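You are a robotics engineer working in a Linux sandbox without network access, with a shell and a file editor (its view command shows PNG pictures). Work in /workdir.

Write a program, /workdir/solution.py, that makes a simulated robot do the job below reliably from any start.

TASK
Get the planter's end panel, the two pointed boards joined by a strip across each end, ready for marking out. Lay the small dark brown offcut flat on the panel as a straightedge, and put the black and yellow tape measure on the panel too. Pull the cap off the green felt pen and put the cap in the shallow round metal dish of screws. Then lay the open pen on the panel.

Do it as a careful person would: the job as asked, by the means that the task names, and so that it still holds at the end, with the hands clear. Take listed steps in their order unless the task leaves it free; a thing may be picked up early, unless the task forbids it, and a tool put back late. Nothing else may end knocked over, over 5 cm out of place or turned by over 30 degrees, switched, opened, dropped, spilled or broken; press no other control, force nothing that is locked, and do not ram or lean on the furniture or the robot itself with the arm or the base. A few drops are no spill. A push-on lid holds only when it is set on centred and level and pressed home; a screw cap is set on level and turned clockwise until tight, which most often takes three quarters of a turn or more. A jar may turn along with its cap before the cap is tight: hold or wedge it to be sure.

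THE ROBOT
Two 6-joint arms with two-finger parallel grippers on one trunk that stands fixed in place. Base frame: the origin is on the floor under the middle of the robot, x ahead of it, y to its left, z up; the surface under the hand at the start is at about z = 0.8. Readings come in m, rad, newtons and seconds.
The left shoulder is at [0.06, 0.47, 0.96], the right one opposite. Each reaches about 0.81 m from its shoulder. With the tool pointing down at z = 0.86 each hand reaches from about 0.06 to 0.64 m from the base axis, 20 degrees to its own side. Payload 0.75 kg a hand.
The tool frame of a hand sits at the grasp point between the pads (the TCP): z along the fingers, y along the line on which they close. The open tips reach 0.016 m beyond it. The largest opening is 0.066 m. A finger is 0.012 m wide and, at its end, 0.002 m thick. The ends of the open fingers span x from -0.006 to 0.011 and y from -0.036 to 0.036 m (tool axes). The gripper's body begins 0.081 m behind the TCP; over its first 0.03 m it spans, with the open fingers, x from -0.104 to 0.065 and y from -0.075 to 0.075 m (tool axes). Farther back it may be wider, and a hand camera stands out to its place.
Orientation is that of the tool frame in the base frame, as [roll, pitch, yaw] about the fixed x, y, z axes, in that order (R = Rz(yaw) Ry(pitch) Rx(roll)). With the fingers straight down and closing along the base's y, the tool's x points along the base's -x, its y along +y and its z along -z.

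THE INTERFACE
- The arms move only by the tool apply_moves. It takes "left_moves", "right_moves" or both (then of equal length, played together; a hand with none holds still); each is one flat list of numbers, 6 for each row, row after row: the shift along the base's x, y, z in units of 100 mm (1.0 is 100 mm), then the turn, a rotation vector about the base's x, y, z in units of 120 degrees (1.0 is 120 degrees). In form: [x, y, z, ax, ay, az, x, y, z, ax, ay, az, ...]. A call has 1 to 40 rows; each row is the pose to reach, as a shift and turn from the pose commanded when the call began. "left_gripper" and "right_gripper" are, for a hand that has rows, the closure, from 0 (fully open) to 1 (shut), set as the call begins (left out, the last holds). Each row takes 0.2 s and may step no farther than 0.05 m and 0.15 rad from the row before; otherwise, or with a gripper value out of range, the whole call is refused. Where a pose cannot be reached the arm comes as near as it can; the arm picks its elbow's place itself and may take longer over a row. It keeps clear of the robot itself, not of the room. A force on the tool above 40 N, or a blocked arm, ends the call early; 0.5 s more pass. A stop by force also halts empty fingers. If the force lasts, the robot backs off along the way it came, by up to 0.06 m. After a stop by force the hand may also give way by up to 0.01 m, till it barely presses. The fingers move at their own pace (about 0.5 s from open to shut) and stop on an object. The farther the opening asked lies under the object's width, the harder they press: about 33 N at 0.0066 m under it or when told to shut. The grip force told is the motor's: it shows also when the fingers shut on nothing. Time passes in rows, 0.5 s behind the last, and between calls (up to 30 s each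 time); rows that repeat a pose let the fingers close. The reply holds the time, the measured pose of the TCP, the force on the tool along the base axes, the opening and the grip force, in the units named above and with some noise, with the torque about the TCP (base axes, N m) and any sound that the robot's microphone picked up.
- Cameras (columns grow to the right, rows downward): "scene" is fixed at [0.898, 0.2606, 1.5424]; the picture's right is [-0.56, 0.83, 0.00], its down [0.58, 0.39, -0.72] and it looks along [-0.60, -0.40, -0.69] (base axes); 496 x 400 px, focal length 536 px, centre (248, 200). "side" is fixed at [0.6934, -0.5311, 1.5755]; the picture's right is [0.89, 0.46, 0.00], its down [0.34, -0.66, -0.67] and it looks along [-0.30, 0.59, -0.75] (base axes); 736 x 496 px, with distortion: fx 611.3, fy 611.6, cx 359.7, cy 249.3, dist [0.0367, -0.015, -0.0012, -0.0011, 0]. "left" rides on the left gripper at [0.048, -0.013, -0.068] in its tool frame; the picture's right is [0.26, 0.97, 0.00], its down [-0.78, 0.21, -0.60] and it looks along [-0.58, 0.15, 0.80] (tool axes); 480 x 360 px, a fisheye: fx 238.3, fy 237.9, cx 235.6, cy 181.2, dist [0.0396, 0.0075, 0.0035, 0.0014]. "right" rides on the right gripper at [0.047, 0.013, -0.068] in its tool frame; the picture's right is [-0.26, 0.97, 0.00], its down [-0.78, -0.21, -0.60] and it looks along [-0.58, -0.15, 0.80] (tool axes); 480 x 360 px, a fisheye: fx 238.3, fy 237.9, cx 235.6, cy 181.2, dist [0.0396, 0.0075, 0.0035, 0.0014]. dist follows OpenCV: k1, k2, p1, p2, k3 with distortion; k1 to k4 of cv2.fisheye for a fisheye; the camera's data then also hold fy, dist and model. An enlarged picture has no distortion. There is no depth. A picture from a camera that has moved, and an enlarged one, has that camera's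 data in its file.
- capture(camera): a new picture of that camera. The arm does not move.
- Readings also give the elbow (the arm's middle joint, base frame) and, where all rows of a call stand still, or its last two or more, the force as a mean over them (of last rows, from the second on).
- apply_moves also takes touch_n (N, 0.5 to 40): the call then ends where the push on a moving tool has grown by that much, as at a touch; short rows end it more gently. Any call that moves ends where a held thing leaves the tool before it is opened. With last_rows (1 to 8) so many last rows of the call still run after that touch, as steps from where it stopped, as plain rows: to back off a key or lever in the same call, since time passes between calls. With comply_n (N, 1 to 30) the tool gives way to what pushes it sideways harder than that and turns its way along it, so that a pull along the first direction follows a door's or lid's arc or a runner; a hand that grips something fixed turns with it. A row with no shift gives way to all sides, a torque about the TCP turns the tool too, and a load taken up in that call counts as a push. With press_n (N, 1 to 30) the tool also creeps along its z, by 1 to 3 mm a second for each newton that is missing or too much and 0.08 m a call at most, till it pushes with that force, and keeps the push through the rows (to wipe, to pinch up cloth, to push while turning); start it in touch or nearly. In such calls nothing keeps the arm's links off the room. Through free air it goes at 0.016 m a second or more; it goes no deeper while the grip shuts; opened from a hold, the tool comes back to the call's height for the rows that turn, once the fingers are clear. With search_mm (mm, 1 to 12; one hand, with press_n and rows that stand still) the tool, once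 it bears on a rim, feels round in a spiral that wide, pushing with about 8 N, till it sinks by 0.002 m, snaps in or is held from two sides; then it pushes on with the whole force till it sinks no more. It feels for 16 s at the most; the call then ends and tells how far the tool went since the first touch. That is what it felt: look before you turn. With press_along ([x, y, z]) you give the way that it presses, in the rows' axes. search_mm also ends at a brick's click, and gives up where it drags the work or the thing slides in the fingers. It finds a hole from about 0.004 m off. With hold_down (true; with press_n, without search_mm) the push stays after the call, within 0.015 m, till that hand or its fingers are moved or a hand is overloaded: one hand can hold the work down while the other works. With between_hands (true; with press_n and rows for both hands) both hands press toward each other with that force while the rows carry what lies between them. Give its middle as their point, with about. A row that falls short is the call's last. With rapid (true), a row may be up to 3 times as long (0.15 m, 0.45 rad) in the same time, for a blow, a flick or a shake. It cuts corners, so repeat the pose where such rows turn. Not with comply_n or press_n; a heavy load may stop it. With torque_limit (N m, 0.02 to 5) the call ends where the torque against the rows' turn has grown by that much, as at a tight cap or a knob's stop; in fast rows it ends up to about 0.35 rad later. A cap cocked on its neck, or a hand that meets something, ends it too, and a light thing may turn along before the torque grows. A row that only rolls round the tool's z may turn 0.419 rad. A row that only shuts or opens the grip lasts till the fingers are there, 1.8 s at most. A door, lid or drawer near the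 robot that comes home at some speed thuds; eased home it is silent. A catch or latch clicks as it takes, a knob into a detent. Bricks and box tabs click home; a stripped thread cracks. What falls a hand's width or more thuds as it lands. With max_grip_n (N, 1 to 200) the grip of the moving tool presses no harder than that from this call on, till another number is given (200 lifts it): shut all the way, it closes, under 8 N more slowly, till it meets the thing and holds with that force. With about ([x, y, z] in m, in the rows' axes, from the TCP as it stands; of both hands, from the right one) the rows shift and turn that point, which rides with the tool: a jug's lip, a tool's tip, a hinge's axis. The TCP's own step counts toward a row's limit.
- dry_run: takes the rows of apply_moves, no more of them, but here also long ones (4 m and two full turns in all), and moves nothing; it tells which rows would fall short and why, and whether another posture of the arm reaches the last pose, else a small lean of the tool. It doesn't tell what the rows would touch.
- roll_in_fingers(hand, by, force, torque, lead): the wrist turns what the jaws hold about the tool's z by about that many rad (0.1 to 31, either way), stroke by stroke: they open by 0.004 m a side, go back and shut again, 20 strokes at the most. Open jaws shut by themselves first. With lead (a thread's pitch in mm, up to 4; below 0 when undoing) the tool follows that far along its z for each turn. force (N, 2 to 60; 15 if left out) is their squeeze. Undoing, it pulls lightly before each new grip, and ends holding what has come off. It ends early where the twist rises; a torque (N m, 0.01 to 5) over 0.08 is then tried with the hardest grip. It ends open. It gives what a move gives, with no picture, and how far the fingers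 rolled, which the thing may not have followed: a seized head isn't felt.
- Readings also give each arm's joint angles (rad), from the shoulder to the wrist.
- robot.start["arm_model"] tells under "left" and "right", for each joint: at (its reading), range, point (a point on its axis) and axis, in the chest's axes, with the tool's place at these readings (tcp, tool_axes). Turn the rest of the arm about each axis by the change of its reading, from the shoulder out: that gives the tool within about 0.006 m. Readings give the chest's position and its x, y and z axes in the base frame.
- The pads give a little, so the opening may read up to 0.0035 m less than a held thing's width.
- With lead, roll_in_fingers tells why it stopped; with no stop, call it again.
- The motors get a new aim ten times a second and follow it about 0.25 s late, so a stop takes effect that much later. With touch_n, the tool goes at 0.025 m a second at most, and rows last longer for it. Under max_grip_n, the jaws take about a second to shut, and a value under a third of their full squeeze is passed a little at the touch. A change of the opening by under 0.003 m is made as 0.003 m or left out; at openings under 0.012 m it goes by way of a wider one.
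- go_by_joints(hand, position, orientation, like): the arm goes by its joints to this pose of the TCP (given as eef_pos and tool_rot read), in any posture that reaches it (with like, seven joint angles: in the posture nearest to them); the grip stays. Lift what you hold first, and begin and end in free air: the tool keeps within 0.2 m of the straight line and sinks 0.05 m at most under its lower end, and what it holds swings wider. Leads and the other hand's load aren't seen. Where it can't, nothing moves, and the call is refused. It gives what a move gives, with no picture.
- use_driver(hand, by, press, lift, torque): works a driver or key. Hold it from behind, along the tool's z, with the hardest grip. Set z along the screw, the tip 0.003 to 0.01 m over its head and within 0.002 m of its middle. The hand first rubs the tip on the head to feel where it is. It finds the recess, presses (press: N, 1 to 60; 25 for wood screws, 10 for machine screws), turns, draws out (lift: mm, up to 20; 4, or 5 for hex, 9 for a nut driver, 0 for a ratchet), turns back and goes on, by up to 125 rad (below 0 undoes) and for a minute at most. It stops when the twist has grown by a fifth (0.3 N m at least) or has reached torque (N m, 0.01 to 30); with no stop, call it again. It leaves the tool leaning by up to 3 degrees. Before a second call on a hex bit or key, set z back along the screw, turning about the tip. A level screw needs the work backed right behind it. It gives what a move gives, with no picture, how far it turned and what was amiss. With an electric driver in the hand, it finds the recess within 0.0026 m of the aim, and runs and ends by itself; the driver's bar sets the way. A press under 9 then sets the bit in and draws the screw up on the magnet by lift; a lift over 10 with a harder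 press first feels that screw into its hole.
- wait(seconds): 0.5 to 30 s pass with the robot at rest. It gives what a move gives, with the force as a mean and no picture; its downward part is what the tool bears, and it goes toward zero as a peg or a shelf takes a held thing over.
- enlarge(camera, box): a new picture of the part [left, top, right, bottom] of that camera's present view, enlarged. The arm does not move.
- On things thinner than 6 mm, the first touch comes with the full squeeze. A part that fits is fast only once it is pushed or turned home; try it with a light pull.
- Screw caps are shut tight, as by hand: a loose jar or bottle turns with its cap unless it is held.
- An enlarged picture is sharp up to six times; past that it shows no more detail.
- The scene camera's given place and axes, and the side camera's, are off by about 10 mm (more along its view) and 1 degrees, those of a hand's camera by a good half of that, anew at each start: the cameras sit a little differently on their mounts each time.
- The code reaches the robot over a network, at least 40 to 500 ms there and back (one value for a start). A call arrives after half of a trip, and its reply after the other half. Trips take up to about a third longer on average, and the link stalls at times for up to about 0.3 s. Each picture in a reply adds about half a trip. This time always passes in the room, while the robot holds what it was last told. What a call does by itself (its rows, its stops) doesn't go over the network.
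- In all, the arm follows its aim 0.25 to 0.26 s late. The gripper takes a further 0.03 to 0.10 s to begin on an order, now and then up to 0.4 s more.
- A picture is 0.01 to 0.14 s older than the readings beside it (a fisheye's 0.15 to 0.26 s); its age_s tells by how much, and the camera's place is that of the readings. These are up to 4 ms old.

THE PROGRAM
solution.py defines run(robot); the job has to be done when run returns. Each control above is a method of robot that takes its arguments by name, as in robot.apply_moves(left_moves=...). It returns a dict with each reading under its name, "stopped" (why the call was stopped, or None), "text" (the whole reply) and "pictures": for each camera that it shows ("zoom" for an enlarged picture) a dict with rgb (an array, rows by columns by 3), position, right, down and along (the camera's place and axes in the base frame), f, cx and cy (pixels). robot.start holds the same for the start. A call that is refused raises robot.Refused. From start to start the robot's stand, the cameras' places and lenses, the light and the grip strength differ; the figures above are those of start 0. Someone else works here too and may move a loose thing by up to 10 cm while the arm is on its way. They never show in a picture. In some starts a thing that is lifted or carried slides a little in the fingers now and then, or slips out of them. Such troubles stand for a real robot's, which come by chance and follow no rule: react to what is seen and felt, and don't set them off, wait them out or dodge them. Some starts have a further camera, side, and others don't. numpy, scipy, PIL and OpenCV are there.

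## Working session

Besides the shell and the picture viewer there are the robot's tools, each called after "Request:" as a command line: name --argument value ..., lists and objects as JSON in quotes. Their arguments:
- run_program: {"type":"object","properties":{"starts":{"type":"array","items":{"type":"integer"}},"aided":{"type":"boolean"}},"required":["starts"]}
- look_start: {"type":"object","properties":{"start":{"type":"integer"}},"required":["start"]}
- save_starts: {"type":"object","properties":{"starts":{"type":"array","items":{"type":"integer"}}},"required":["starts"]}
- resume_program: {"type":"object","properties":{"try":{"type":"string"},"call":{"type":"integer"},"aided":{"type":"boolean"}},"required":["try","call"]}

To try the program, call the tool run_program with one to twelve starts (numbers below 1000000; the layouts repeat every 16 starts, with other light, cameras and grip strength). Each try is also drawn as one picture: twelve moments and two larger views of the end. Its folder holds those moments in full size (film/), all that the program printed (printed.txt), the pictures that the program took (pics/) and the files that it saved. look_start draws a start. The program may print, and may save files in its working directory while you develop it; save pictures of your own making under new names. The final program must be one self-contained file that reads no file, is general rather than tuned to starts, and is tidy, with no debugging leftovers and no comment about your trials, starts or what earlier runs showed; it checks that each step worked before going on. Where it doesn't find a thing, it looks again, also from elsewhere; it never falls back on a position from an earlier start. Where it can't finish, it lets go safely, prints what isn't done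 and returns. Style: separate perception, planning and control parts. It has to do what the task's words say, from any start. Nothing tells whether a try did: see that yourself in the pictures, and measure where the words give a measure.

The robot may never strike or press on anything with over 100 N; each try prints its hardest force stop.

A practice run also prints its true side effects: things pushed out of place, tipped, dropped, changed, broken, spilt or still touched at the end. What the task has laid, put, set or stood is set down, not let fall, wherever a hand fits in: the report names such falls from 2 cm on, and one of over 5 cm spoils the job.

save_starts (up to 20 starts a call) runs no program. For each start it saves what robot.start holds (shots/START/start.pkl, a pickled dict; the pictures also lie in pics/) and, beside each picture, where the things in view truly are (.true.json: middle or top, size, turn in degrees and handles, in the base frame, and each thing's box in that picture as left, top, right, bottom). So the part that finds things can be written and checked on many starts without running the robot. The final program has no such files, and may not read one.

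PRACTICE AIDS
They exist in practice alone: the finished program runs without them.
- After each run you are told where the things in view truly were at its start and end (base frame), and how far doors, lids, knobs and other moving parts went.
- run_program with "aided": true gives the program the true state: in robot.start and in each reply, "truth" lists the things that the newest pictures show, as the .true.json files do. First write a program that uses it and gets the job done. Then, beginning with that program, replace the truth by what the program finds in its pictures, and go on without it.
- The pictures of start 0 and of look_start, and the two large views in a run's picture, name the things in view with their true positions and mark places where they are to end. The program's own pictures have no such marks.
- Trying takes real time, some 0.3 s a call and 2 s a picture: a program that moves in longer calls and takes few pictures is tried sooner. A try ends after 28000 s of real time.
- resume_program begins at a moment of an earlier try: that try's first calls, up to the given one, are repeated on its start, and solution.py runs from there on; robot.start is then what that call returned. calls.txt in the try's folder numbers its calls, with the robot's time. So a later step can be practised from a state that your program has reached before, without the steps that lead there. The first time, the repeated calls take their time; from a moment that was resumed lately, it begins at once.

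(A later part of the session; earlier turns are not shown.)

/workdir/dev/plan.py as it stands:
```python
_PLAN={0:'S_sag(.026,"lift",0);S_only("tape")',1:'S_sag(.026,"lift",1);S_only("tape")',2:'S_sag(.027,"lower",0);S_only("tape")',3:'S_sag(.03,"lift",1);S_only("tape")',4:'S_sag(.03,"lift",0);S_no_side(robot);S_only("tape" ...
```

Request:
run_program --starts '[0,1,2,3,4,5]'

```text
start 0: the program ran to its end; ended at 192 s after 103 calls; force stops 0; side effects: none; picture: runs/024_start0/film.png
truly, at the start (base frame, m): dark offcut middle [0.5, 0.1, 0.81], turned -90.0 degrees; planter end panel middle [0.52, -0.07, 0.819], turned 0.0 degrees; tape measure middle [0.44, -0.25, 0.827], turned 0.0 degrees; felt pen middle [0.32, 0.142, 0.804], turned -91.0 degrees; tape lock middle [0.478, -0.25, 0.833], slid to -0.0 (shut 0.0, open 0.008); tape hook middle [0.45, -0.25, 0.806], slid to -0.0 (shut 0.0, open 0.056); pen cap middle [0.261, 0.142, 0.805], turned -91.0 degrees; wood screw middle [0.455, 0.249, 0.807], turned -12.0 degrees; wood screw middle [0.474, 0.249, 0.807], turned -12.0 degrees; wood screw middle [0.467, 0.251, 0.807], turned 168.0 degrees; screw dish middle [0.48, 0.25, 0.808], turned -90.0 degrees; wood screw middle [0.493, 0.249, 0.807], turned -12.0 degrees; wood screw middle [0.486, 0.251, 0.807], turned 168.0 degrees; wood chip middle [0.628, -0.222, 0.801], turned -30.0 degrees; wood screw middle [0.505, 0.251, 0.807], turned 168.0 degrees; brown screw box left flap middle [0.648, 0.164, 0.91], turned to 6.0 degrees (shut 0.0, open 110.0)
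truly, at the end (base frame, m): dark offcut middle [0.5, 0.1, 0.81], turned -90.0 degrees; planter end panel middle [0.52, -0.07, 0.819], turned 0.0 degrees; tape measure middle [0.527, -0.134, 0.845], turned 0.0 degrees; felt pen middle [0.32, 0.142, 0.804], turned -91.0 degrees; wood screw middle [0.467, 0.251, 0.807], turned 168.0 degrees; wood screw middle [0.455, 0.249, 0.807], turned -12.0 degrees; wood screw middle [0.486, 0.251, 0.807], turned 168.0 degrees; wood screw middle [0.474, 0.249, 0.807], turned -12.0 degrees; screw dish middle [0.48, 0.25, 0.808], turned -90.0 degrees; wood screw middle [0.505, 0.251, 0.807], turned 168.0 degrees; wood screw middle [0.493, 0.249, 0.807], turned -12.0 degrees; wood chip middle [0.619, 0.367, 0.801], turned 25.0 degrees; pen cap middle [0.261, 0.142, 0.805], turned -91.0 degrees; short batten middle [0.663, -0.603, 0.827], turned 0.0 degrees
truly, parts that move: tape lock slides from 0 (shut) to 8 (open) mm: -0 at the start, -0 to -0 on the way, -0 at the end; tape hook slides from 0 (shut) to 56 (open) mm: -0 at the start, -0 to -0 on the way, -0 at the end; brown screw box left flap turns from 0 (shut) to 110 (open) degrees: 6 at the start, 6 to 6 on the way, 6 at the end; brown screw box lid turns from 0 (shut) to 170 (open) degrees: 177.2 at the start, 177.2 to 177.2 on the way, 177.2 at the end; brown screw box lock tab turns from -89 (shut) to 110 (open) degrees: 22 at the start, 22 to 22 on the way, 22 at the end; brown screw box right flap turns from 0 (shut) to 110 (open) degrees: 14 at the start, 14 to 14 on the way, 14 at the end
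[0] FAULT plan
[65] FAULT hangs
[103] Done: the panel is ready for marking out
103 calls

start 1: the program ran to its end; ended at 198 s after 108 calls; force stops 0; side effects: none; picture: runs/024_start1/film.png
truly, at the start (base frame, m): dark offcut middle [0.55, 0.15, 0.81], turned -90.0 degrees; planter end panel middle [0.57, -0.02, 0.819], turned 0.0 degrees; tape measure middle [0.49, -0.2, 0.827], turned 0.0 degrees; felt pen middle [0.37, 0.192, 0.804], turned -91.0 degrees; tape lock middle [0.528, -0.2, 0.833], slid to -0.0 (shut 0.0, open 0.008); tape hook middle [0.5, -0.2, 0.806], slid to -0.0 (shut 0.0, open 0.056); pen cap middle [0.311, 0.192, 0.805], turned -91.0 degrees
truly, at the end (base frame, m): dark offcut middle [0.55, 0.15, 0.81], turned -90.0 degrees; planter end panel middle [0.57, -0.02, 0.819], turned 0.0 degrees; tape measure middle [0.577, -0.088, 0.845], turned 1.0 degrees; felt pen middle [0.37, 0.192, 0.804], turned -91.0 degrees; wood screw middle [0.505, 0.299, 0.807], turned -12.0 degrees; wood screw middle [0.517, 0.301, 0.807], turned 168.0 degrees; wood screw middle [0.524, 0.299, 0.807], turned -12.0 degrees; wood screw middle [0.536, 0.301, 0.807], turned 168.0 degrees; screw dish middle [0.53, 0.3, 0.808], turned -90.0 degrees; pen cap middle [0.311, 0.192, 0.805], turned -91.0 degrees; wood screw middle [0.543, 0.299, 0.807], turned -12.0 degrees; wood screw middle [0.555, 0.301, 0.807], turned 168.0 degrees
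truly, parts that move: tape lock slides from 0 (shut) to 8 (open) mm: -0 at the start, -0 to -0 on the way, -0 at the end; tape hook slides from 0 (shut) to 56 (open) mm: -0 at the start, -0 to -0 on the way, -0 at the end; brown screw box left flap turns from 0 (shut) to 110 (open) degrees: 6 at the start, 6 to 6 on the way, 6 at the end; brown screw box lock tab turns from -89 (shut) to 110 (open) degrees: 22 at the start, 22 to 22 on the way, 22 at the end; brown screw box lid turns from 0 (shut) to 170 (open) degrees: 177.2 at the start, 177.2 to 177.2 on the way, 177.2 at the end; brown screw box right flap turns from 0 (shut) to 110 (open) degrees: 14 at the start, 14 to 14 on the way, 14 at the end
[0] FAULT plan
[64] FAULT hangs
[108] Done: the panel is ready for marking out
108 calls

start 2: the program ran to its end; ended at 261 s after 157 calls; force stops 0; side effects: none; picture: runs/024_start2/film.png
truly, at the start (base frame, m): dark offcut middle [0.5, 0.15, 0.81], turned -90.0 degrees; planter end panel middle [0.52, -0.02, 0.819], turned 0.0 degrees; tape measure middle [0.44, -0.2, 0.827], turned 0.0 degrees; felt pen middle [0.32, 0.192, 0.804], turned -91.0 degrees; tape lock middle [0.478, -0.2, 0.833], slid to -0.0 (shut 0.0, open 0.008); tape hook middle [0.45, -0.2, 0.806], slid to -0.0 (shut 0.0, open 0.056); pen cap middle [0.261, 0.192, 0.805], turned -91.0 degrees
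truly, at the end (base frame, m): dark offcut middle [0.5, 0.15, 0.81], turned -90.0 degrees; planter end panel middle [0.52, -0.02, 0.819], turned 0.0 degrees; tape measure middle [0.529, -0.083, 0.845], turned 1.0 degrees; felt pen middle [0.32, 0.192, 0.804], turned -91.0 degrees; wood screw middle [0.467, 0.301, 0.807], turned 168.0 degrees; wood screw middle [0.455, 0.299, 0.807], turned -12.0 degrees; wood screw middle [0.486, 0.301, 0.807], turned 168.0 degrees; wood screw middle [0.474, 0.299, 0.807], turned -12.0 degrees; screw dish middle [0.48, 0.3, 0.808], turned -90.0 degrees; wood screw middle [0.505, 0.301, 0.807], turned 168.0 degrees; wood screw middle [0.493, 0.299, 0.807], turned -12.0 degrees; pen cap middle [0.261, 0.192, 0.805], turned -91.0 degrees; wood chip middle [0.619, 0.417, 0.801], turned 25.0 degrees; short batten middle [0.663, -0.553, 0.827], turned 0.0 degrees; pointed picket middle [0.619, -0.716, 0.809], turned -90.0 degrees
truly, parts that move: tape lock slides from 0 (shut) to 8 (open) mm: -0 at the start, -0 to -0 on the way, -0 at the end; tape hook slides from 0 (shut) to 56 (open) mm: -0 at the start, -0 to -0 on the way, -0 at the end; brown screw box left flap turns from 0 (shut) to 110 (open) degrees: 6 at the start, 6 to 6 on the way, 6 at the end; brown screw box lid turns from 0 (shut) to 170 (open) degrees: 177.2 at the start, 177.2 to 177.2 on the way, 177.2 at the end; brown screw box lock tab turns from -89 (shut) to 110 (open) degrees: 22 at the start, 22 to 22 on the way, 22 at the end; brown screw box right flap turns from 0 (shut) to 110 (open) degrees: 14 at the start, 14 to 14 on the way, 14 at the end
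[0] FAULT plan
[71] FAULT lower
[79] the right hand fell short of its goal; trying again
[157] Done: the panel is ready for marking out
157 calls

start 3: the program ran to its end; ended at 265 s after 145 calls; force stops 0; side effects: none; picture: runs/024_start3/film.png
truly, at the start (base frame, m): dark offcut middle [0.5, 0.1, 0.81], turned -90.0 degrees; planter end panel middle [0.52, -0.07, 0.819], turned 0.0 degrees; tape measure middle [0.44, -0.25, 0.827], turned 0.0 degrees; felt pen middle [0.32, 0.142, 0.804], turned -91.0 degrees; pen cap middle [0.261, 0.142, 0.805], turned -91.0 degrees; wood screw middle [0.455, 0.249, 0.807], turned -12.0 degrees; wood screw middle [0.474, 0.249, 0.807], turned -12.0 degrees; wood screw middle [0.467, 0.251, 0.807], turned 168.0 degrees; screw dish middle [0.48, 0.25, 0.808], turned -90.0 degrees; wood screw middle [0.493, 0.249, 0.807], turned -12.0 degrees; wood screw middle [0.486, 0.251, 0.807], turned 168.0 degrees; wood screw middle [0.505, 0.251, 0.807], turned 168.0 degrees; tape lock middle [0.478, -0.25, 0.833], slid to -0.0 (shut 0.0, open 0.008); brown screw box left flap middle [0.648, 0.164, 0.91], turned to 6.0 degrees (shut 0.0, open 110.0); brown screw box lock tab middle [0.703, 0.112, 0.912], turned to 22.0 degrees (shut -89.0, open 110.0); brown screw box middle [0.713, 0.142, 0.854], turned -18.0 degrees
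truly, at the end (base frame, m): dark offcut middle [0.5, 0.1, 0.81], turned -90.0 degrees; planter end panel middle [0.52, -0.07, 0.819], turned 0.0 degrees; tape measure middle [0.528, -0.134, 0.845], turned 2.0 degrees; felt pen middle [0.32, 0.142, 0.804], turned -91.0 degrees; wood screw middle [0.467, 0.251, 0.807], turned 168.0 degrees; wood screw middle [0.455, 0.249, 0.807], turned -12.0 degrees; wood screw middle [0.486, 0.251, 0.807], turned 168.0 degrees; wood screw middle [0.474, 0.249, 0.807], turned -12.0 degrees; screw dish middle [0.48, 0.25, 0.808], turned -90.0 degrees; started screw middle [0.62, -0.604, 0.845], turned -90.0 degrees; wood screw middle [0.505, 0.251, 0.807], turned 168.0 degrees; wood screw middle [0.493, 0.249, 0.807], turned -12.0 degrees; wood chip middle [0.619, 0.367, 0.801], turned 25.0 degrees; pen cap middle [0.261, 0.142, 0.805], turned -91.0 degrees; short batten middle [0.663, -0.604, 0.827], turned 0.0 degrees
truly, parts that move: tape lock slides from 0 (shut) to 8 (open) mm: -0 at the start, -0 to -0 on the way, -0 at the end; brown screw box left flap turns from 0 (shut) to 110 (open) degrees: 6 at the start, 6 to 6 on the way, 6 at the end; brown screw box lock tab turns from -89 (shut) to 110 (open) degrees: 22 at the start, 22 to 22 on the way, 22 at the end; brown screw box lid turns from 0 (shut) to 170 (open) degrees: 177.2 at the start, 177.2 to 177.2 on the way, 177.2 at the end; tape hook slides from 0 (shut) to 56 (open) mm: -0 at the start, -0 to -0 on the way, -0 at the end; brown screw box right flap turns from 0 (shut) to 110 (open) degrees: 14 at the start, 14 to 14 on the way, 14 at the end
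[0] FAULT plan
[63] FAULT hangs
[75] the right hand fell short of its goal; trying again
[145] Done: the panel is ready for marking out
145 calls

start 4: the program ran to its end; ended at 198 s after 97 calls; force stops 0; side effects: none; picture: runs/024_start4/film.png
truly, at the start (base frame, m): dark offcut middle [0.55, 0.15, 0.81], turned -90.0 degrees; planter end panel middle [0.57, -0.02, 0.819], turned 0.0 degrees; tape measure middle [0.49, -0.2, 0.827], turned 0.0 degrees; felt pen middle [0.37, 0.192, 0.804], turned -91.0 degrees; pen cap middle [0.311, 0.192, 0.805], turned -91.0 degrees; tape lock middle [0.528, -0.2, 0.833], slid to -0.0 (shut 0.0, open 0.008); wood screw middle [0.505, 0.299, 0.807], turned -12.0 degrees; wood screw middle [0.517, 0.301, 0.807], turned 168.0 degrees; wood screw middle [0.524, 0.299, 0.807], turned -12.0 degrees; screw dish middle [0.53, 0.3, 0.808], turned -90.0 degrees; wood screw middle [0.536, 0.301, 0.807], turned 168.0 degrees; wood screw middle [0.543, 0.299, 0.807], turned -12.0 degrees; wood screw middle [0.555, 0.301, 0.807], turned 168.0 degrees; brown screw box left flap middle [0.698, 0.214, 0.91], turned to 6.0 degrees (shut 0.0, open 110.0); brown screw box lock tab middle [0.753, 0.163, 0.912], turned to 22.0 degrees (shut -89.0, open 110.0); brown screw box lid middle [0.788, 0.27, 0.913], turned to 177.2 degrees (shut 0.0, open 170.0)
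truly, at the end (base frame, m): dark offcut middle [0.55, 0.15, 0.81], turned -90.0 degrees; planter end panel middle [0.57, -0.02, 0.819], turned 0.0 degrees; tape measure middle [0.579, -0.082, 0.845], turned 1.0 degrees; felt pen middle [0.37, 0.192, 0.804], turned -91.0 degrees; wood screw middle [0.517, 0.301, 0.807], turned 168.0 degrees; wood screw middle [0.505, 0.299, 0.807], turned -12.0 degrees; wood screw middle [0.524, 0.299, 0.807], turned -12.0 degrees; wood screw middle [0.536, 0.301, 0.807], turned 168.0 degrees; screw dish middle [0.53, 0.3, 0.808], turned -90.0 degrees; pen cap middle [0.311, 0.192, 0.805], turned -91.0 degrees; wood screw middle [0.543, 0.299, 0.807], turned -12.0 degrees; wood screw middle [0.555, 0.301, 0.807], turned 168.0 degrees; started screw middle [0.67, -0.553, 0.845], turned -90.0 degrees
truly, parts that move: tape lock slides from 0 (shut) to 8 (open) mm: -0 at the start, -0 to -0 on the way, -0 at the end; brown screw box left flap turns from 0 (shut) to 110 (open) degrees: 6 at the start, 6 to 6 on the way, 6 at the end; brown screw box lock tab turns from -89 (shut) to 110 (open) degrees: 22 at the start, 22 to 22 on the way, 22 at the end; brown screw box lid turns from 0 (shut) to 170 (open) degrees: 177.2 at the start, 177.2 to 177.2 on the way, 177.2 at the end; tape hook slides from 0 (shut) to 56 (open) mm: -0 at the start, -0 to -0 on the way, -0 at the end; brown screw box right flap turns from 0 (shut) to 110 (open) degrees: 14 at the start, 14 to 14 on the way, 14 at the end
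[0] FAULT plan
[0] FAULT no side
[61] FAULT hangs
[97] Done: the panel is ready for marking out
97 calls

start 5: the program ran to its end; ended at 223 s after 102 calls; force stops 0; side effects: none; picture: runs/024_start5/film.png
truly, at the start (base frame, m): dark offcut middle [0.5, 0.15, 0.81], turned -90.0 degrees; planter end panel middle [0.52, -0.02, 0.819], turned 0.0 degrees; tape measure middle [0.44, -0.2, 0.827], turned 0.0 degrees; felt pen middle [0.32, 0.192, 0.804], turned -91.0 degrees; tape lock middle [0.478, -0.2, 0.833], slid to -0.0 (shut 0.0, open 0.008); pen cap middle [0.261, 0.192, 0.805], turned -91.0 degrees; tape hook middle [0.45, -0.2, 0.806], slid to -0.0 (shut 0.0, open 0.056); wood screw middle [0.455, 0.299, 0.807], turned -12.0 degrees; wood screw middle [0.474, 0.299, 0.807], turned -12.0 degrees; wood screw middle [0.467, 0.301, 0.807], turned 168.0 degrees; screw dish middle [0.48, 0.3, 0.808], turned -90.0 degrees; wood screw middle [0.493, 0.299, 0.807], turned -12.0 degrees; wood screw middle [0.486, 0.301, 0.807], turned 168.0 degrees; wood screw middle [0.505, 0.301, 0.807], turned 168.0 degrees; brown screw box left flap middle [0.648, 0.214, 0.91], turned to 6.0 degrees (shut 0.0, open 110.0); wood chip middle [0.628, -0.172, 0.801], turned -30.0 degrees
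truly, at the end (base frame, m): dark offcut middle [0.449, 0.033, 0.829], turned 0.0 degrees; planter end panel middle [0.52, -0.02, 0.819], turned 0.0 degrees; tape measure middle [0.44, -0.2, 0.827], turned 0.0 degrees; felt pen middle [0.32, 0.192, 0.804], turned -91.0 degrees; wood screw middle [0.467, 0.301, 0.807], turned 168.0 degrees; wood screw middle [0.455, 0.299, 0.807], turned -12.0 degrees; wood screw middle [0.486, 0.301, 0.807], turned 168.0 degrees; wood screw middle [0.474, 0.299, 0.807], turned -12.0 degrees; screw dish middle [0.48, 0.3, 0.808], turned -90.0 degrees; wood screw middle [0.505, 0.301, 0.807], turned 168.0 degrees; wood screw middle [0.493, 0.299, 0.807], turned -12.0 degrees; pen cap middle [0.261, 0.192, 0.805], turned -91.0 degrees; tape lock middle [0.478, -0.2, 0.833], slid to -0.0 (shut 0.0, open 0.008); tape hook middle [0.45, -0.2, 0.806], slid to -0.0 (shut 0.0, open 0.056); short batten middle [0.663, -0.553, 0.827], turned 0.0 degrees; pointed picket middle [0.619, -0.716, 0.809], turned -90.0 degrees
truly, parts that move: tape lock slides from 0 (shut) to 8 (open) mm: -0 at the start, -0 to -0 on the way, -0 at the end; tape hook slides from 0 (shut) to 56 (open) mm: -0 at the start, -0 to -0 on the way, -0 at the end; brown screw box left flap turns from 0 (shut) to 110 (open) degrees: 6 at the start, 6 to 6 on the way, 6 at the end; brown screw box lid turns from 0 (shut) to 170 (open) degrees: 177.2 at the start, 177.2 to 177.2 on the way, 177.2 at the end; brown screw box lock tab turns from -89 (shut) to 110 (open) degrees: 22 at the start, 22 to 22 on the way, 22 at the end
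[0] FAULT plan
[66] FAULT hangs
[102] Done: the panel is ready for marking out
102 calls
```

```bash
cd /workdir && cat build.sh && ./build.sh final && wc -l solution.py && awk 'length>120' solution.py | wc -l && python3 -c "import ast;ast.parse(open('solution.py').read());print('ok')" && grep -n "open(\|pickle\|truth\|DEBUG\|debug\|import " solution.py
```

```text
#!/bin/bash
cd /workdir
case $1 in
 aided) cat src/[0-9]*.py dev/aided.py dev/rec.py > solution.py;;
 dev) cat src/[0-9]*.py dev/rec.py > solution.py;;
 scen) cat src/[0-9]*.py dev/rec.py dev/keys.py dev/plan.py dev/scen.py > solution.py;;
 final) cat src/[0-9]*.py > solution.py;;
esac
python -c "import ast;ast.parse(open('solution.py').read())" && wc -l solution.py
1834 solution.py
1834 solution.py
0
ok
8:import copy
9:import itertools
10:import math
11:from contextlib import suppress
12:from dataclasses import dataclass, replace
13:from functools import cached_property, lru_cache
15:import cv2
16:import numpy as np
17:from scipy import ndimage
18:from scipy.spatial import ConvexHull, KDTree
19:from scipy.spatial.transform import Rotation
```

```bash
cd /workdir && sed -n 1,620p solution.py
```

```text
"""Gets the planter's end panel ready for marking out.

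Perception calibrates arms and cameras on the texture of the work top and finds each thing by fitting
its shape to the pictures. Planning chooses grasps, places and ways from what was found. Control moves
the hands, checks each step by touch and sight, and repeats whatever is not yet done.
"""

import copy
import itertools
import math
from contextlib import suppress
from dataclasses import dataclass, replace
from functools import cached_property, lru_cache

import cv2
import numpy as np
from scipy import ndimage
from scipy.spatial import ConvexHull, KDTree
from scipy.spatial.transform import Rotation

HANDS = ("left", "right")
SIDE = {"left": 1.0, "right": -1.0}
TOP = 0.8                                   # height of the work top
WORK = np.array([[0.18, -0.55], [0.86, 0.55]])   # corners of the part of the top that is searched
UP = np.array([0.0, 0.0, 1.0])


class Failure(Exception):
    """A step that could not be done."""


class Awkward(Failure):
    """A step for which there is no plan as things lie."""


class Bump(Failure):
    """A hand has met something where the way should be free."""


# ======================================================================================
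# Geometry
# ======================================================================================

def turn(vector):
    return cv2.Rodrigues(np.asarray(vector, float))[0]


def turn_of(matrix):
    return Rotation.from_matrix(matrix[:3, :3]).as_rotvec()


def angle_between(first, second):
    return np.linalg.norm(turn_of(second[:3, :3] @ first[:3, :3].T))


def frame(position=(0, 0, 0), rotation=np.eye(3)):
    pose = np.eye(4)
    pose[:3, :3], pose[:3, 3] = rotation, position
    return pose


def level(x, y, z, yaw=0.0):
    return frame((x, y, z), turn(UP * yaw))


def inverse(pose):
    return frame(-pose[:3, :3].T @ pose[:3, 3], pose[:3, :3].T)


def carry(pose, points):
    return np.asarray(points) @ pose[:3, :3].T + pose[:3, 3]


def shifted(pose, shift):
    return frame(pose[:3, 3] + shift, pose[:3, :3])


def heading(vector):
    return np.arctan2(vector[1], vector[0])


def wrapped(angle):
    return (angle + np.pi) % (2 * np.pi) - np.pi


def unit(vector):
    return vector / np.linalg.norm(vector, axis=-1, keepdims=True)


def pointing(yaw=0.0, lean=0.0, roll=0.0):
    """Tool axes: fingers down, swung ahead by lean and sideways by roll, facing yaw (degrees)."""
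    swing = Rotation.from_euler("ZXY", [yaw, roll, -lean], degrees=True).as_matrix()
    return swing @ np.diag([-1.0, 1.0, -1.0])


def corners(x, y, z):
    return np.array(list(itertools.product(x, y, z)), float)


class Arm:
    """Kinematics of one arm. `error` says how the real arm differs from its readings:
    joint zeros, shift and turn of its base, shift and turn of its camera."""

    SPREAD = np.repeat([0.02, 0.07, 0.008, 0.004, 0.006, 0.008], 3)
    JOINTS = [0, 1, 3, 4, 5, 6]

    def __init__(self, start, hand):
        model = start["arm_model"][hand]
        chest = frame(start["chest position"], np.array(start["chest axes"]).T)
        self.hand = hand
        self.home = np.array(model["at"])[self.JOINTS]
        self.limits = np.array(model["range"])[self.JOINTS]
        self.points = carry(chest, np.array(model["point"])[self.JOINTS])
        self.axes = unit(np.array(model["axis"])[self.JOINTS] @ chest[:3, :3].T)
        self.tool = chest @ frame(model["tcp"], Rotation.from_matrix(np.array(model["tool_axes"]).T).as_matrix())
        self.shoulder = self.points[1]
        self.wrist = carry(inverse(self.tool), self.points[4])
        self.span = np.linalg.norm(np.diff(self.points[[1, 2, 4]], axis=0), axis=1).sum()
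        self.camera = inverse(self.read_pose(start)) @ camera_pose(start["pictures"][hand])
        self.error = np.zeros(len(self.SPREAD))

    def read_pose(self, reply):
        axes = Rotation.from_euler("xyz", reply[self.hand + "_tool_rot"]).as_matrix()
        return frame(reply[self.hand + "_eef_pos"], axes)

    def chain(self, joints):
        """The tool's pose as it is read at these joint angles, and each joint's point and axis."""
        pose, points, axes = np.eye(4), [], []
        for point, axis, angle in zip(self.points, self.axes, joints - self.home):
            points.append(carry(pose, point))
            axes.append(pose[:3, :3] @ axis)
            rotation = turn(axis * angle)
            pose = pose @ frame(point - rotation @ point, rotation)
        return pose @ self.tool, np.array(points), np.array(axes)

    def solve(self, target, joints):
        """Joint angles near the given ones at which the tool is read at target, or None."""
        for _ in range(40):
            pose, points, axes = self.chain(joints)
            miss = np.r_[target[:3, 3] - pose[:3, 3], turn_of(target[:3, :3] @ pose[:3, :3].T)]
            if np.abs(miss).max() < 2e-5:
                return joints
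            jacobian = np.c_[np.cross(axes, pose[:3, 3] - points), axes].T
            step = np.linalg.solve(jacobian.T @ jacobian + 1e-6 * np.eye(6), jacobian.T @ miss)
            joints = joints + step * min(1.0, 0.4 / np.abs(step).max())
        return None

    def base(self, error):
        rotation = turn(error[9:12])
        return frame(self.shoulder - rotation @ self.shoulder + error[6:9], rotation)

    def true_pose(self, joints, error=None):
        error = self.error if error is None else error
        return self.base(error) @ self.chain(joints + error[:6])[0]

    def true_camera(self, joints, error):
        mount = frame(self.camera[:3, 3] + error[12:15], turn(error[15:18]) @ self.camera[:3, :3])
        return self.true_pose(joints, error) @ mount

    def friction(self, joints):
        """For each joint, how far its aim must lead it to move it, and how far it sags under its aim."""
        pose, points, axes = self.chain(joints)
        lever = np.cross(carry(pose, [0, 0, -0.12]) - points[1], -UP) @ axes[1]
        return (np.radians([0.12, 0.28 + 1.2 * abs(lever), 0.4, 0.08, 0.15, 0.12]),
                np.radians([0, -4.2 * lever, 0, 0, 0, 0]))

    def within_reach(self, pose):
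        wrist = carry(pose, self.wrist) - self.shoulder
        return shifted(pose, -unit(wrist) * max(np.linalg.norm(wrist) - (self.span - 0.01), 0))

    def joints_for(self, target, near=None):
        """Joint readings that bring the real tool to target, or None if it is out of reach."""
        wrist = carry(target, self.wrist) - self.shoulder
        if np.linalg.norm(wrist) > self.span - 0.008:
            return None
        seed = near
        if near is None:
            twist = wrapped(heading(-target[:3, 0]) - heading(wrist))
            seed = np.array([heading(wrist) * self.axes[0, 2], 0.4, 1.3, 0.0, 1.2, twist * SIDE[self.hand]])
        joints = self.solve(inverse(self.base(self.error)) @ target, seed + self.error[:6])
        if joints is None:
            return None
        if near is None and joints[4] < 0:
            joints = joints * [1, 1, 1, 1, -1, 1] + [0, 0, 0, np.pi, 0, np.pi]
        joints = wrapped(joints - self.error[:6])
        inside = (joints > self.limits[:, 0] + 0.08) & (joints < self.limits[:, 1] - 0.08)
        return joints if inside.all() else None


# ======================================================================================
# Shapes of the things and of the hands
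# ======================================================================================

def prism(outline, low, high):
    return np.array([(x, y, z) for z in (low, high) for x, y in outline], float)


def ring(radius, count=24):
    angles = 2 * np.pi * np.arange(count) / count
    return radius * np.c_[np.cos(angles), np.sin(angles)]


def rod(*sections):
    """A round part along x, from its sections (x, radius)."""
    return np.array([(x, y, z) for x, radius in sections for y, z in ring(radius, 12)])


def filled(part, spacing):
    """Points along all lines between the corners of a convex part."""
    return np.concatenate([np.linspace(a, b, int(np.linalg.norm(b - a) / spacing) + 2)
                           for a, b in itertools.combinations(part, 2)])


@dataclass(frozen=True, eq=False)
class Shape:
    """A kind of thing as convex parts, with x along its length and z up."""
    colour: str
    parts: tuple
    width: float = 0.0          # between the fingers
    bite: float = 0.0           # how far below its middle the fingertips go
    spot: float = 0.0           # where along its length it is held
    ends_differ: bool = False

    @property
    def sharp(self):
        """Whether it is known by its edges rather than by the border of its colour."""
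        return self.colour not in ("black", "green")

    @property
    def large(self):
        return np.abs(self.points).max() > 0.1

    @cached_property
    def points(self):
        return np.concatenate(self.parts)

    @cached_property
    def faces(self):
        return [ConvexHull(part).equations for part in self.parts]

    @cached_property
    def rest(self):
        """Height of its origin over what it lies on."""
        return -self.points[:, 2].min()

    @property
    def overlap(self):
        """How far the fingertips reach down from its top."""
        return self.rest + self.bite

    @cached_property
    def underside(self):
        low, high = self.points.min(axis=0), self.points.max(axis=0)
        return corners(*[np.linspace(low[k], high[k], int((high[k] - low[k]) / 0.008) + 2) for k in (0, 1)], low[2:])


@dataclass(frozen=True, eq=False)
class Thing:
    shape: Shape
    pose: np.ndarray
    clarity: float = 0.0        # how well the pictures bore it out when it was found

    @property
    def middle(self):
        return self.pose[:3, 3]

    @property
    def solids(self):
        return [carry(self.pose, part) for part in self.shape.parts]

    def moved(self, pose):
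        return Thing(self.shape, pose @ self.pose)

    def hides(self, points, eye):
        """Which points lie in or behind one of its parts, seen from eye."""
        points, eye = carry(inverse(self.pose), points), carry(inverse(self.pose), eye)
        hidden = np.zeros(len(points), bool)
        for faces in self.shape.faces:
            rate = (eye - points) @ faces[:, :3].T + 1e-12
            crossing = -(points @ faces[:, :3].T + faces[:, 3] + 0.0005) / rate
            hidden |= np.where(rate < 0, crossing, 0).max(axis=1).clip(0) < np.where(rate > 0, crossing, 1).min(axis=1)
        return hidden


def distance_between(first, second):
    """How far the corners of two things of one kind are apart."""
    return KDTree(np.concatenate(first.solids)).query(np.concatenate(second.solids))[0].max()


BOARD = 0.019                                        # height of the panel's boards
BAY = np.array([[-0.142, -0.090], [0.062, 0.089]])   # the boards between the two strips, in the panel's axes
DISH_RADIUS, DISH_HEIGHT, DISH_FLOOR, DISH_FLOOR_RADIUS = 0.045, 0.015, 0.004, 0.036
SCREWS_TOP = 0.0125
CAP_AT = -0.0525                                     # the cap's middle on the capped pen
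JOINT_AT, BARREL_AT = -0.034, 0.006

PANEL = Shape("pale wood", (
    prism([(-0.183, -0.090), (0.148, -0.090), (0.188, -0.042), (0.148, 0.009), (-0.183, 0.009)], 0, BOARD),
    prism([(-0.183, 0.012), (0.142, 0.012), (0.178, 0.049), (0.142, 0.089), (-0.183, 0.089)], 0, BOARD),
    corners((-0.185, -0.142), (-0.056, 0.089), (BOARD, 0.037)),
    corners((0.062, 0.105), (-0.062, 0.088), (BOARD, 0.037))), ends_differ=True)
DISH = Shape("metal", (np.r_[prism(ring(0.039), 0, 0.002), prism(ring(DISH_RADIUS), 0.014, DISH_HEIGHT)],))
CARTON = Shape("card", (corners((-0.0805, 0.0805), (-0.0385, 0.0385), (0, 0.108)),
                        corners((-0.0805, 0.0805), (0.0385, 0.117), (0.108, 0.111))), ends_differ=True)
OFFCUT = Shape("dark wood", (corners((-0.051, 0.051), (-0.025, 0.025), (-0.0105, 0.0105)),), 0.050, 0.0065)
TAPE_CASE = prism([(-0.034, -0.018), (-0.026, -0.027), (0.031, -0.027), (0.0325, 0.011), (0.018, 0.025),
                   (-0.026, 0.026), (-0.034, 0.019)], -0.016, 0.016)
TAPES = (Shape("black", (TAPE_CASE[:, [0, 2, 1]],), 0.034, 0.008, ends_differ=True),      # standing, and on either side
         *(Shape("black", (TAPE_CASE * [1, side, 1],), 0.054, 0.011, ends_differ=True) for side in (1, -1)))
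CAP = Shape("green", (rod((-0.0185, 0.0045), (-0.016, 0.0052), (0.0185, 0.0052)),), 0.010, 0.007, -0.003)
BARREL = Shape("green", (rod((-0.060, 0.001), (-0.041, 0.0043), (0.065, 0.0043)),), 0.008, 0.006, 0.0, True)
PEN = Shape("green", (CAP.points + [CAP_AT, 0, 0], rod((JOINT_AT, 0.0043), (0.071, 0.0043))),
            CAP.width, CAP.bite, CAP_AT + CAP.spot, True)

SHAPES = {"panel": (PANEL,), "dish": (DISH,), "screw box": (CARTON,), "offcut": (OFFCUT,), "tape": TAPES,
          "pen": (PEN, BARREL), "cap": (CAP,), "open pen": (BARREL,)}
BASES = ("panel", "dish")                            # what things are put on
UNHANDLED = (*BASES, "screw box")

WIDEST = 0.066


def hand_parts(opening):
    """A hand as convex parts in its tool frame: both fingers, rail, front plate, camera and wrist."""
    finger = np.r_[corners((-0.002, 0.010), (0, 0.002), (0.0137,)), corners((-0.028, 0.028), (0, 0.033), (-0.06,))]
    finger += [0, max(opening, 0) / 2, 0]
    return [finger, finger * [1, -1, 1], corners((-0.036, 0.034), (-0.077, 0.077), (-0.108, -0.06)),
            np.r_[corners((-0.095, -0.03), (-0.025, 0.025), (-0.087,)),
                  corners((-0.112,), (-0.025, 0.025), (-0.118,)), corners((-0.06, -0.03), (-0.025, 0.025), (-0.155,))],
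            corners((0.03, 0.065), (-0.026, 0.026), (-0.1, -0.072)),
            corners((-0.035, 0.035), (-0.035, 0.035), (-0.2, -0.108))]


@lru_cache(maxsize=None)
def hand_points(opening):
    parts = hand_parts(opening)
    return np.concatenate([filled(part, 0.004) for part in parts[:2]] + [filled(part, 0.02) for part in parts[2:]])


def robot_parts(arm, joints, opening):
    """An arm and its hand as convex parts in the base frame; the fingers come first."""
    block = corners(*[(-0.055, 0.055)] * 3)
    links = arm.chain(joints + arm.error[:6])[1][[0, 1, 2, 4]]
    return ([carry(arm.true_pose(joints), part) for part in hand_parts(opening)]
            + [np.r_[a + block, b + block] for a, b in zip(links, links[1:])])


# ======================================================================================
# Perception: pictures and calibration
# ======================================================================================

def camera_pose(picture):
    axes = np.array([picture["right"], picture["down"], picture["along"]], float).T
    return frame(picture["position"], Rotation.from_matrix(axes).as_matrix())


def blur(image, sigma):
    return cv2.GaussianBlur(image.astype(np.float32), (0, 0), sigma)


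def grown(mask, radius):
    disc = cv2.getStructuringElement(cv2.MORPH_ELLIPSE, (2 * radius + 1,) * 2)
    return cv2.dilate(mask.astype(np.uint8), disc) > 0


def sample(image, pixels, outside=0.0):
    """Values of an image at pixel places of any shape."""
    flat = pixels.reshape(-1, 2).astype(np.float32)
    count = len(flat)
    flat = np.pad(flat, ((0, -count % 512), (0, 0))).reshape(-1, 512, 2)
    values = cv2.remap(image, flat, None, cv2.INTER_LINEAR, borderValue=(outside,) * 4)
    return values.reshape(-1, *image.shape[2:])[:count].reshape(*pixels.shape[:-1], *image.shape[2:])


class Grid:
    """Square cells over a part of the top; rows run along x, columns along y."""

    def __init__(self, low, high, cell):
        self.low, self.cell = np.array(low[:2], float), cell
        self.shape = tuple(np.round((np.array(high[:2]) - self.low) / cell).astype(int))

    def place(self, index, z):
        xy = self.low + (np.asarray(index) + 0.5) * self.cell
        return np.concatenate([xy, np.broadcast_to(z, xy.shape[:-1])[..., None]], axis=-1)

    def index(self, points):
        return (np.asarray(points)[..., :2] - self.low) / self.cell - 0.5

    def points(self, z):
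        return self.place(np.moveaxis(np.indices(self.shape), 0, -1), z)


class View:
    """One picture with its lens and the best known pose of its camera."""

    def __init__(self, camera, picture, joints=None):
        self.camera, self.joints = camera, joints
        self.rgb = np.ascontiguousarray(picture["rgb"], np.uint8)
        self.told = self.pose = camera_pose(picture)
        self.focal = np.array([picture["f"], picture.get("fy", picture["f"])], float)
        self.centre = np.array([picture["cx"], picture["cy"]], float) - 0.5
        self.fisheye = picture.get("model") == "fisheye"
        self.distortion = np.array(picture.get("dist", np.zeros(5)), float)
        self.white = np.zeros(3)            # the bare top's tones in this camera
        self.robot, self.loads = {}, []     # the robot's parts, and what it held, when the picture was taken

    @property
    def eye(self):
        return self.pose[:3, 3]

    def project(self, points):
        x, y, z = np.moveaxis((np.asarray(points) - self.eye) @ self.pose[:3, :3], -1, 0)
        k = self.distortion
        if self.fisheye:
            radius = np.hypot(x, y) + 1e-12
            angle = np.arctan2(radius, z)
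            s = angle * angle
            scale = angle * (1 + s * (k[0] + s * (k[1] + s * (k[2] + s * k[3])))) / radius
            x, y = x * scale, y * scale
        else:
            x, y = x / np.maximum(z, 1e-3), y / np.maximum(z, 1e-3)
            s = np.minimum(x * x + y * y, 1.5)
            scale = 1 + s * (k[0] + s * (k[1] + s * k[4]))
            x, y = (x * scale + 2 * k[2] * x * y + k[3] * (s + 2 * x * x),
                    y * scale + 2 * k[3] * x * y + k[2] * (s + 2 * y * y))
        return np.stack([x, y], axis=-1) * self.focal + self.centre

    def shows(self, pixels, margin=2):
        size = np.array(self.rgb.shape[1::-1]) - 1
        return ((pixels > margin) & (pixels < size - margin)).all(axis=-1)

    def grain(self, points):
        """Size of a pixel at these points, in metres across the line of sight."""
        return np.linalg.norm(points - self.eye, axis=-1) / self.focal[0]

    def tones(self):
        """Lightness, warmth and greenness of each pixel, against those of the bare top."""
        mix = np.array([[1 / 3, 1 / 3, 1 / 3], [1, 0, -1], [-0.5, 1, -0.5]])
        return (np.log(blur(self.rgb, 0.7) + 8) @ mix.T - self.white).astype(np.float32)

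    @cached_property
    def clear(self):
        """The pixels that the robot and its loads leave free."""
        covered = np.zeros(self.rgb.shape[:2], np.uint8)
        solids = [part for hand, parts in self.robot.items() for part in (parts[:2] if hand == self.camera else parts)]
        for solid in solids + self.loads:
            points = filled(solid, 0.03) if len(solid) < 20 else solid
            points = points[(points - self.eye) @ self.pose[:3, 2] > 0.005]
            points = (points[:, None] + corners(*[(-0.002, 0.002)] * 3)).reshape(-1, 3)
            if len(points):
                cv2.fillConvexPoly(covered, cv2.convexHull(self.project(points).clip(-9999, 9999).astype(np.int32)), 1)
        return np.pad(~grown(covered, 3)[3:-3, 3:-3], 3).astype(np.float32)

    def unloaded(self):
        """The same view, for looking at what the hands hold."""
        view = copy.copy(self)
        view.loads = []
        vars(view).pop("clear", None)
        return view

    def sees(self, points):
        return (sample(self.clear, self.project(points)) > 0.5) & ((points - self.eye) @ self.pose[:3, 2] > 0.01)


def onto_top(pose, rays):
    rays = rays @ pose[:3, :3].T
    return pose[:2, 3] + rays[:, :2] * ((TOP - pose[2, 3]) / rays[:, 2:])


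class Rig:
    """Calibrates arms and cameras together by making the top's texture agree in all pictures."""

    GRID = Grid(WORK[0], WORK[1], 0.0016)
    PATCH = 11
    FIXED_SPREAD = np.repeat([0.01, 0.01], 3)

    def __init__(self, start):
        self.arms = {hand: Arm(start, hand) for hand in HANDS}
        self.fixed = {name: np.zeros(6) for name in ("scene", "side") if name in start["pictures"]}
        self.white = {camera: np.zeros(3) for camera in (*self.arms, *self.fixed)}
        self.views, self.ties = [], {}

    def view(self, camera, picture, joints=None):
        if camera in self.arms:
            arm = self.arms[camera]
            joints = arm.solve(camera_pose(picture) @ inverse(arm.camera), joints)
        view = View(camera, picture, joints)
        view.pose, view.white = self.pose_of(view, self.errors()), self.white[camera]
        return view

    def errors(self):
        return {**{hand: arm.error for hand, arm in self.arms.items()}, **self.fixed}

    def pose_of(self, view, errors):
        error = errors[view.camera]
        if view.camera in self.arms:
            return self.arms[view.camera].true_camera(view.joints, error)
        return frame(view.told[:3, 3] + error[:3], turn(error[3:]) @ view.told[:3, :3])

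    def texture(self, view):
        """The bare top's fine pattern as this view shows it from above, and where it shows it."""
        points = self.GRID.points(TOP)
        pixels = view.project(points)
        grain = view.grain(points)
        slant = np.linalg.norm(points - view.eye, axis=-1) / (view.eye[2] - TOP)
        image = np.log(view.rgb + np.float32(8))
        image = np.where((grain < 0.0008)[..., None], sample(blur(image, 1.2), pixels), sample(image, pixels))
        grey = image.mean(axis=-1)
        bare = view.shows(pixels) & (grain * slant < 0.005) & (grey > np.log(60))
        if not bare.any():
            return np.zeros_like(grey), bare
        tint = np.diff(image, axis=-1)
        tint = np.abs(tint - np.median(tint[bare], axis=0))
        bare &= (tint[..., 0] < 0.07) & (tint[..., 1] < 0.12) & (grey > np.median(grey[bare]) - 0.75)
        bare = ~grown(~grown(bare, 1), 3)

        def mean(values, sigma):
            return blur(values * bare, sigma) / (blur(bare, sigma) + 1e-4)

        pattern = mean(grey, 1.0) - mean(grey, 4.5)
        return bare * pattern / np.sqrt(mean(pattern ** 2, 8.0) + 0.008 ** 2), bare

    def match(self, first, second, reach):
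        """Places on the top that look alike in two textures, at most `reach` metres apart."""
        (pattern, bare), (other, other_bare) = first, second
        half, span = self.PATCH, int(reach / self.GRID.cell) + 1
        size = 2 * half + 1
        cover = cv2.blur(bare.astype(np.float32), (size, size), borderType=cv2.BORDER_CONSTANT)
        usable = (cover > 0.75) & (cv2.blur(other_bare.astype(np.float32), (size + span,) * 2) > 0.5)
        cells = np.argwhere(usable[half:-half:8, half:-half:8]) * 8 + half
        other = np.pad(other, span)
        pairs = []
        for i, j in cells[::len(cells) // 150 + 1]:
            window = other[i - half:i + half + 2 * span + 1, j - half:j + half + 2 * span + 1]
            score = cv2.matchTemplate(window, pattern[i - half:i + half + 1, j - half:j + half + 1], cv2.TM_CCORR)
            a, b = np.unravel_index(score.argmax(), score.shape)
            if score[a, b] > 0.35 * size ** 2 and 0 < min(a, b) and max(a, b) < 2 * span:
                before, after = score[[a - 1, a], [b, b - 1]], score[[a + 1, a], [b, b + 1]]
                fine = 0.5 * (before - after) / (before + after - 2 * score[a, b] - 1e-6)
                pairs.append([(i, j), (i + a - span + fine[0], j + b - span + fine[1])])
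        if len(pairs) < 12:
            return None
        pairs = self.GRID.place(np.array(pairs, float), TOP)
        _, agree = cv2.findHomography(pairs[:, 0, :2], pairs[:, 1, :2], cv2.RANSAC, 0.0015, maxIters=3000)
        pairs = pairs[agree[:, 0] > 0] if agree is not None else pairs[:0]
        return pairs[::len(pairs) // 60 + 1] if len(pairs) >= 12 else None

    def tie(self, pairs, reach):
        """Finds common places for these pairs of views and keeps them as rays of both cameras."""
        textures = {view: self.texture(view) for view in {view for pair in pairs for view in pair}}
        found = 0
        for pair in pairs:
            places = self.match(textures[pair[0]], textures[pair[1]], reach)
            self.ties.pop(pair, None)
            if places is not None:
                self.ties[pair] = [carry(inverse(view.pose), places[:, k]) for k, view in enumerate(pair)]
                found += 1
        return found

    def adjust(self):
        """Least squares over all ties; returns their median miss in metres."""
        known = self.errors()
        cuts = np.cumsum([len(error) for error in known.values()])[:-1]
        spread = np.concatenate([Arm.SPREAD if name in self.arms else self.FIXED_SPREAD for name in known])

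        def misses(scaled):
            errors = dict(zip(known, np.split(scaled * spread, cuts)))
            poses = {view: self.pose_of(view, errors) for view in self.views}
            return np.concatenate([onto_top(poses[a], rays[0]) - onto_top(poses[b], rays[1])
                                   for (a, b), rays in self.ties.items()])

        scaled = np.concatenate(list(known.values())) / spread
        for _ in range(8):
            miss = misses(scaled)
            length = np.linalg.norm(miss, axis=1)
            weight = 1 / np.sqrt(0.0015 ** 2 + 3 * length ** 2)[:, None]
            slopes = np.array([((misses(scaled + nudge) - miss) * weight).ravel() / 1e-3
                               for nudge in 1e-3 * np.eye(len(scaled))])
            step = np.linalg.solve(slopes @ slopes.T + np.eye(len(scaled)), slopes @ (miss * weight).ravel() + scaled)
            scaled -= step
            if np.abs(step).max() < 0.02:
                break
        for error, value in zip(known.values(), np.split(scaled * spread, cuts)):
            error[:] = value
        for view in self.views:
            view.pose = self.pose_of(view, known)
        return np.median(np.linalg.norm(misses(scaled), axis=1))

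    def add(self, view, reach):
        """Takes a view into the calibration; tells whether it could be tied to an earlier one."""
        fixed = [other for other in self.views if other.camera in self.fixed]
        moving = [other for other in self.views if other.camera in self.arms]
        moving.sort(key=lambda other: np.linalg.norm(other.eye - view.eye))
        self.views.append(view)
        tied = self.tie([(view, other) for other in fixed + moving[:2]], reach)
        if tied:
            self.adjust()
        return tied > 0

    def polish(self):
        """Matches all views again from their corrected poses."""
        self.tie([(b, a) for a, b in itertools.combinations(self.views, 2)], 0.006)
        return self.adjust() if self.ties else np.inf

    def balance(self):
        """Notes how the bare top looks in each camera."""
        for camera in self.white:
            tones = [sample(view.tones(), view.project(self.GRID.points(TOP)[self.texture(view)[1]]))
                     for view in self.views if view.camera == camera and self.texture(view)[1].any()]
            if tones:
                self.white[camera] += np.median(np.concatenate(tones), axis=0)


# ======================================================================================
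# Perception: what is known of the top
# ======================================================================================

class Terrain:
    """The height of everything on the top, with each solid widened by a margin."""
```

Request:
run_program --starts '[43,44,45,46,47,48,49,50,51,52,53,54]'

```text
start 43: the simulator could not run this start; take another

start 44: the program ran to its end; ended at 1393 s after 712 calls; force stops 0; side effects: none; picture: runs/025_start44/film.png
truly, at the start (base frame, m): dark offcut middle [0.5, 0.1, 0.81], turned -90.0 degrees; planter end panel middle [0.52, -0.07, 0.819], turned 0.0 degrees; tape measure middle [0.44, -0.25, 0.827], turned 0.0 degrees; felt pen middle [0.32, 0.142, 0.804], turned -91.0 degrees; pen cap middle [0.261, 0.142, 0.805], turned -91.0 degrees; wood screw middle [0.455, 0.249, 0.807], turned -12.0 degrees; wood screw middle [0.474, 0.249, 0.807], turned -12.0 degrees; wood screw middle [0.467, 0.251, 0.807], turned 168.0 degrees; screw dish middle [0.48, 0.25, 0.808], turned -90.0 degrees; wood screw middle [0.493, 0.249, 0.807], turned -12.0 degrees; wood screw middle [0.486, 0.251, 0.807], turned 168.0 degrees; wood screw middle [0.505, 0.251, 0.807], turned 168.0 degrees; tape lock middle [0.478, -0.25, 0.833], slid to -0.0 (shut 0.0, open 0.008); tape hook middle [0.45, -0.25, 0.806], slid to -0.0 (shut 0.0, open 0.056); brown screw box left flap middle [0.648, 0.164, 0.91], turned to 6.0 degrees (shut 0.0, open 110.0); brown screw box lock tab middle [0.703, 0.113, 0.912], turned to 22.0 degrees (shut -89.0, open 110.0)
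truly, at the end (base frame, m): dark offcut middle [0.45, -0.017, 0.829], turned 0.0 degrees; planter end panel middle [0.52, -0.07, 0.819], turned 0.0 degrees; tape measure middle [0.528, -0.133, 0.845], turned 1.0 degrees; felt pen middle [0.32, 0.142, 0.804], turned -91.0 degrees; wood screw middle [0.467, 0.251, 0.807], turned 168.0 degrees; wood screw middle [0.455, 0.249, 0.807], turned -12.0 degrees; wood screw middle [0.486, 0.251, 0.807], turned 168.0 degrees; wood screw middle [0.474, 0.249, 0.807], turned -12.0 degrees; screw dish middle [0.48, 0.25, 0.808], turned -90.0 degrees; wood screw middle [0.505, 0.251, 0.807], turned 168.0 degrees; wood screw middle [0.493, 0.249, 0.807], turned -12.0 degrees; wood chip middle [0.619, 0.367, 0.801], turned 25.0 degrees; pen cap middle [0.261, 0.142, 0.805], turned -91.0 degrees; short batten middle [0.663, -0.603, 0.827], turned 0.0 degrees
truly, parts that move: tape lock slides from 0 (shut) to 8 (open) mm: -0 at the start, -0 to -0 on the way, -0 at the end; tape hook slides from 0 (shut) to 56 (open) mm: -0 at the start, -0 to -0 on the way, -0 at the end; brown screw box left flap turns from 0 (shut) to 110 (open) degrees: 6 at the start, 6 to 6 on the way, 6 at the end; brown screw box lock tab turns from -89 (shut) to 110 (open) degrees: 22 at the start, 22 to 22 on the way, 22 at the end; brown screw box lid turns from 0 (shut) to 170 (open) degrees: 177.2 at the start, 177.2 to 177.2 on the way, 177.2 at the end; brown screw box right flap turns from 0 (shut) to 110 (open) degrees: 14 at the start, 14 to 14 on the way, 14 at the end
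the tape cannot be found; trying again
the tape cannot be found; trying again
the tape cannot be found; trying again
the tape cannot be found; trying again
the tape cannot be found; trying again
the tape cannot be found; trying again
the tape cannot be found; trying again
the tape cannot be found; trying again
the tape cannot be found; trying again
the tape cannot be found; trying again
Not done: the tape measure on the panel; the pen's cap in the dish; the open pen lying on the panel

start 45: the simulator could not run this start; take another

start 46: the simulator could not run this start; take another

start 47: the simulator could not run this start; take another

start 48: the simulator could not run this start; take another

start 49: the simulator could not run this start; take another

start 50: the simulator could not run this start; take another

start 51: the simulator could not run this start; take another

start 52: the simulator could not run this start; take another

start 53: the simulator could not run this start; take another

start 54: the simulator could not run this start; take another
```

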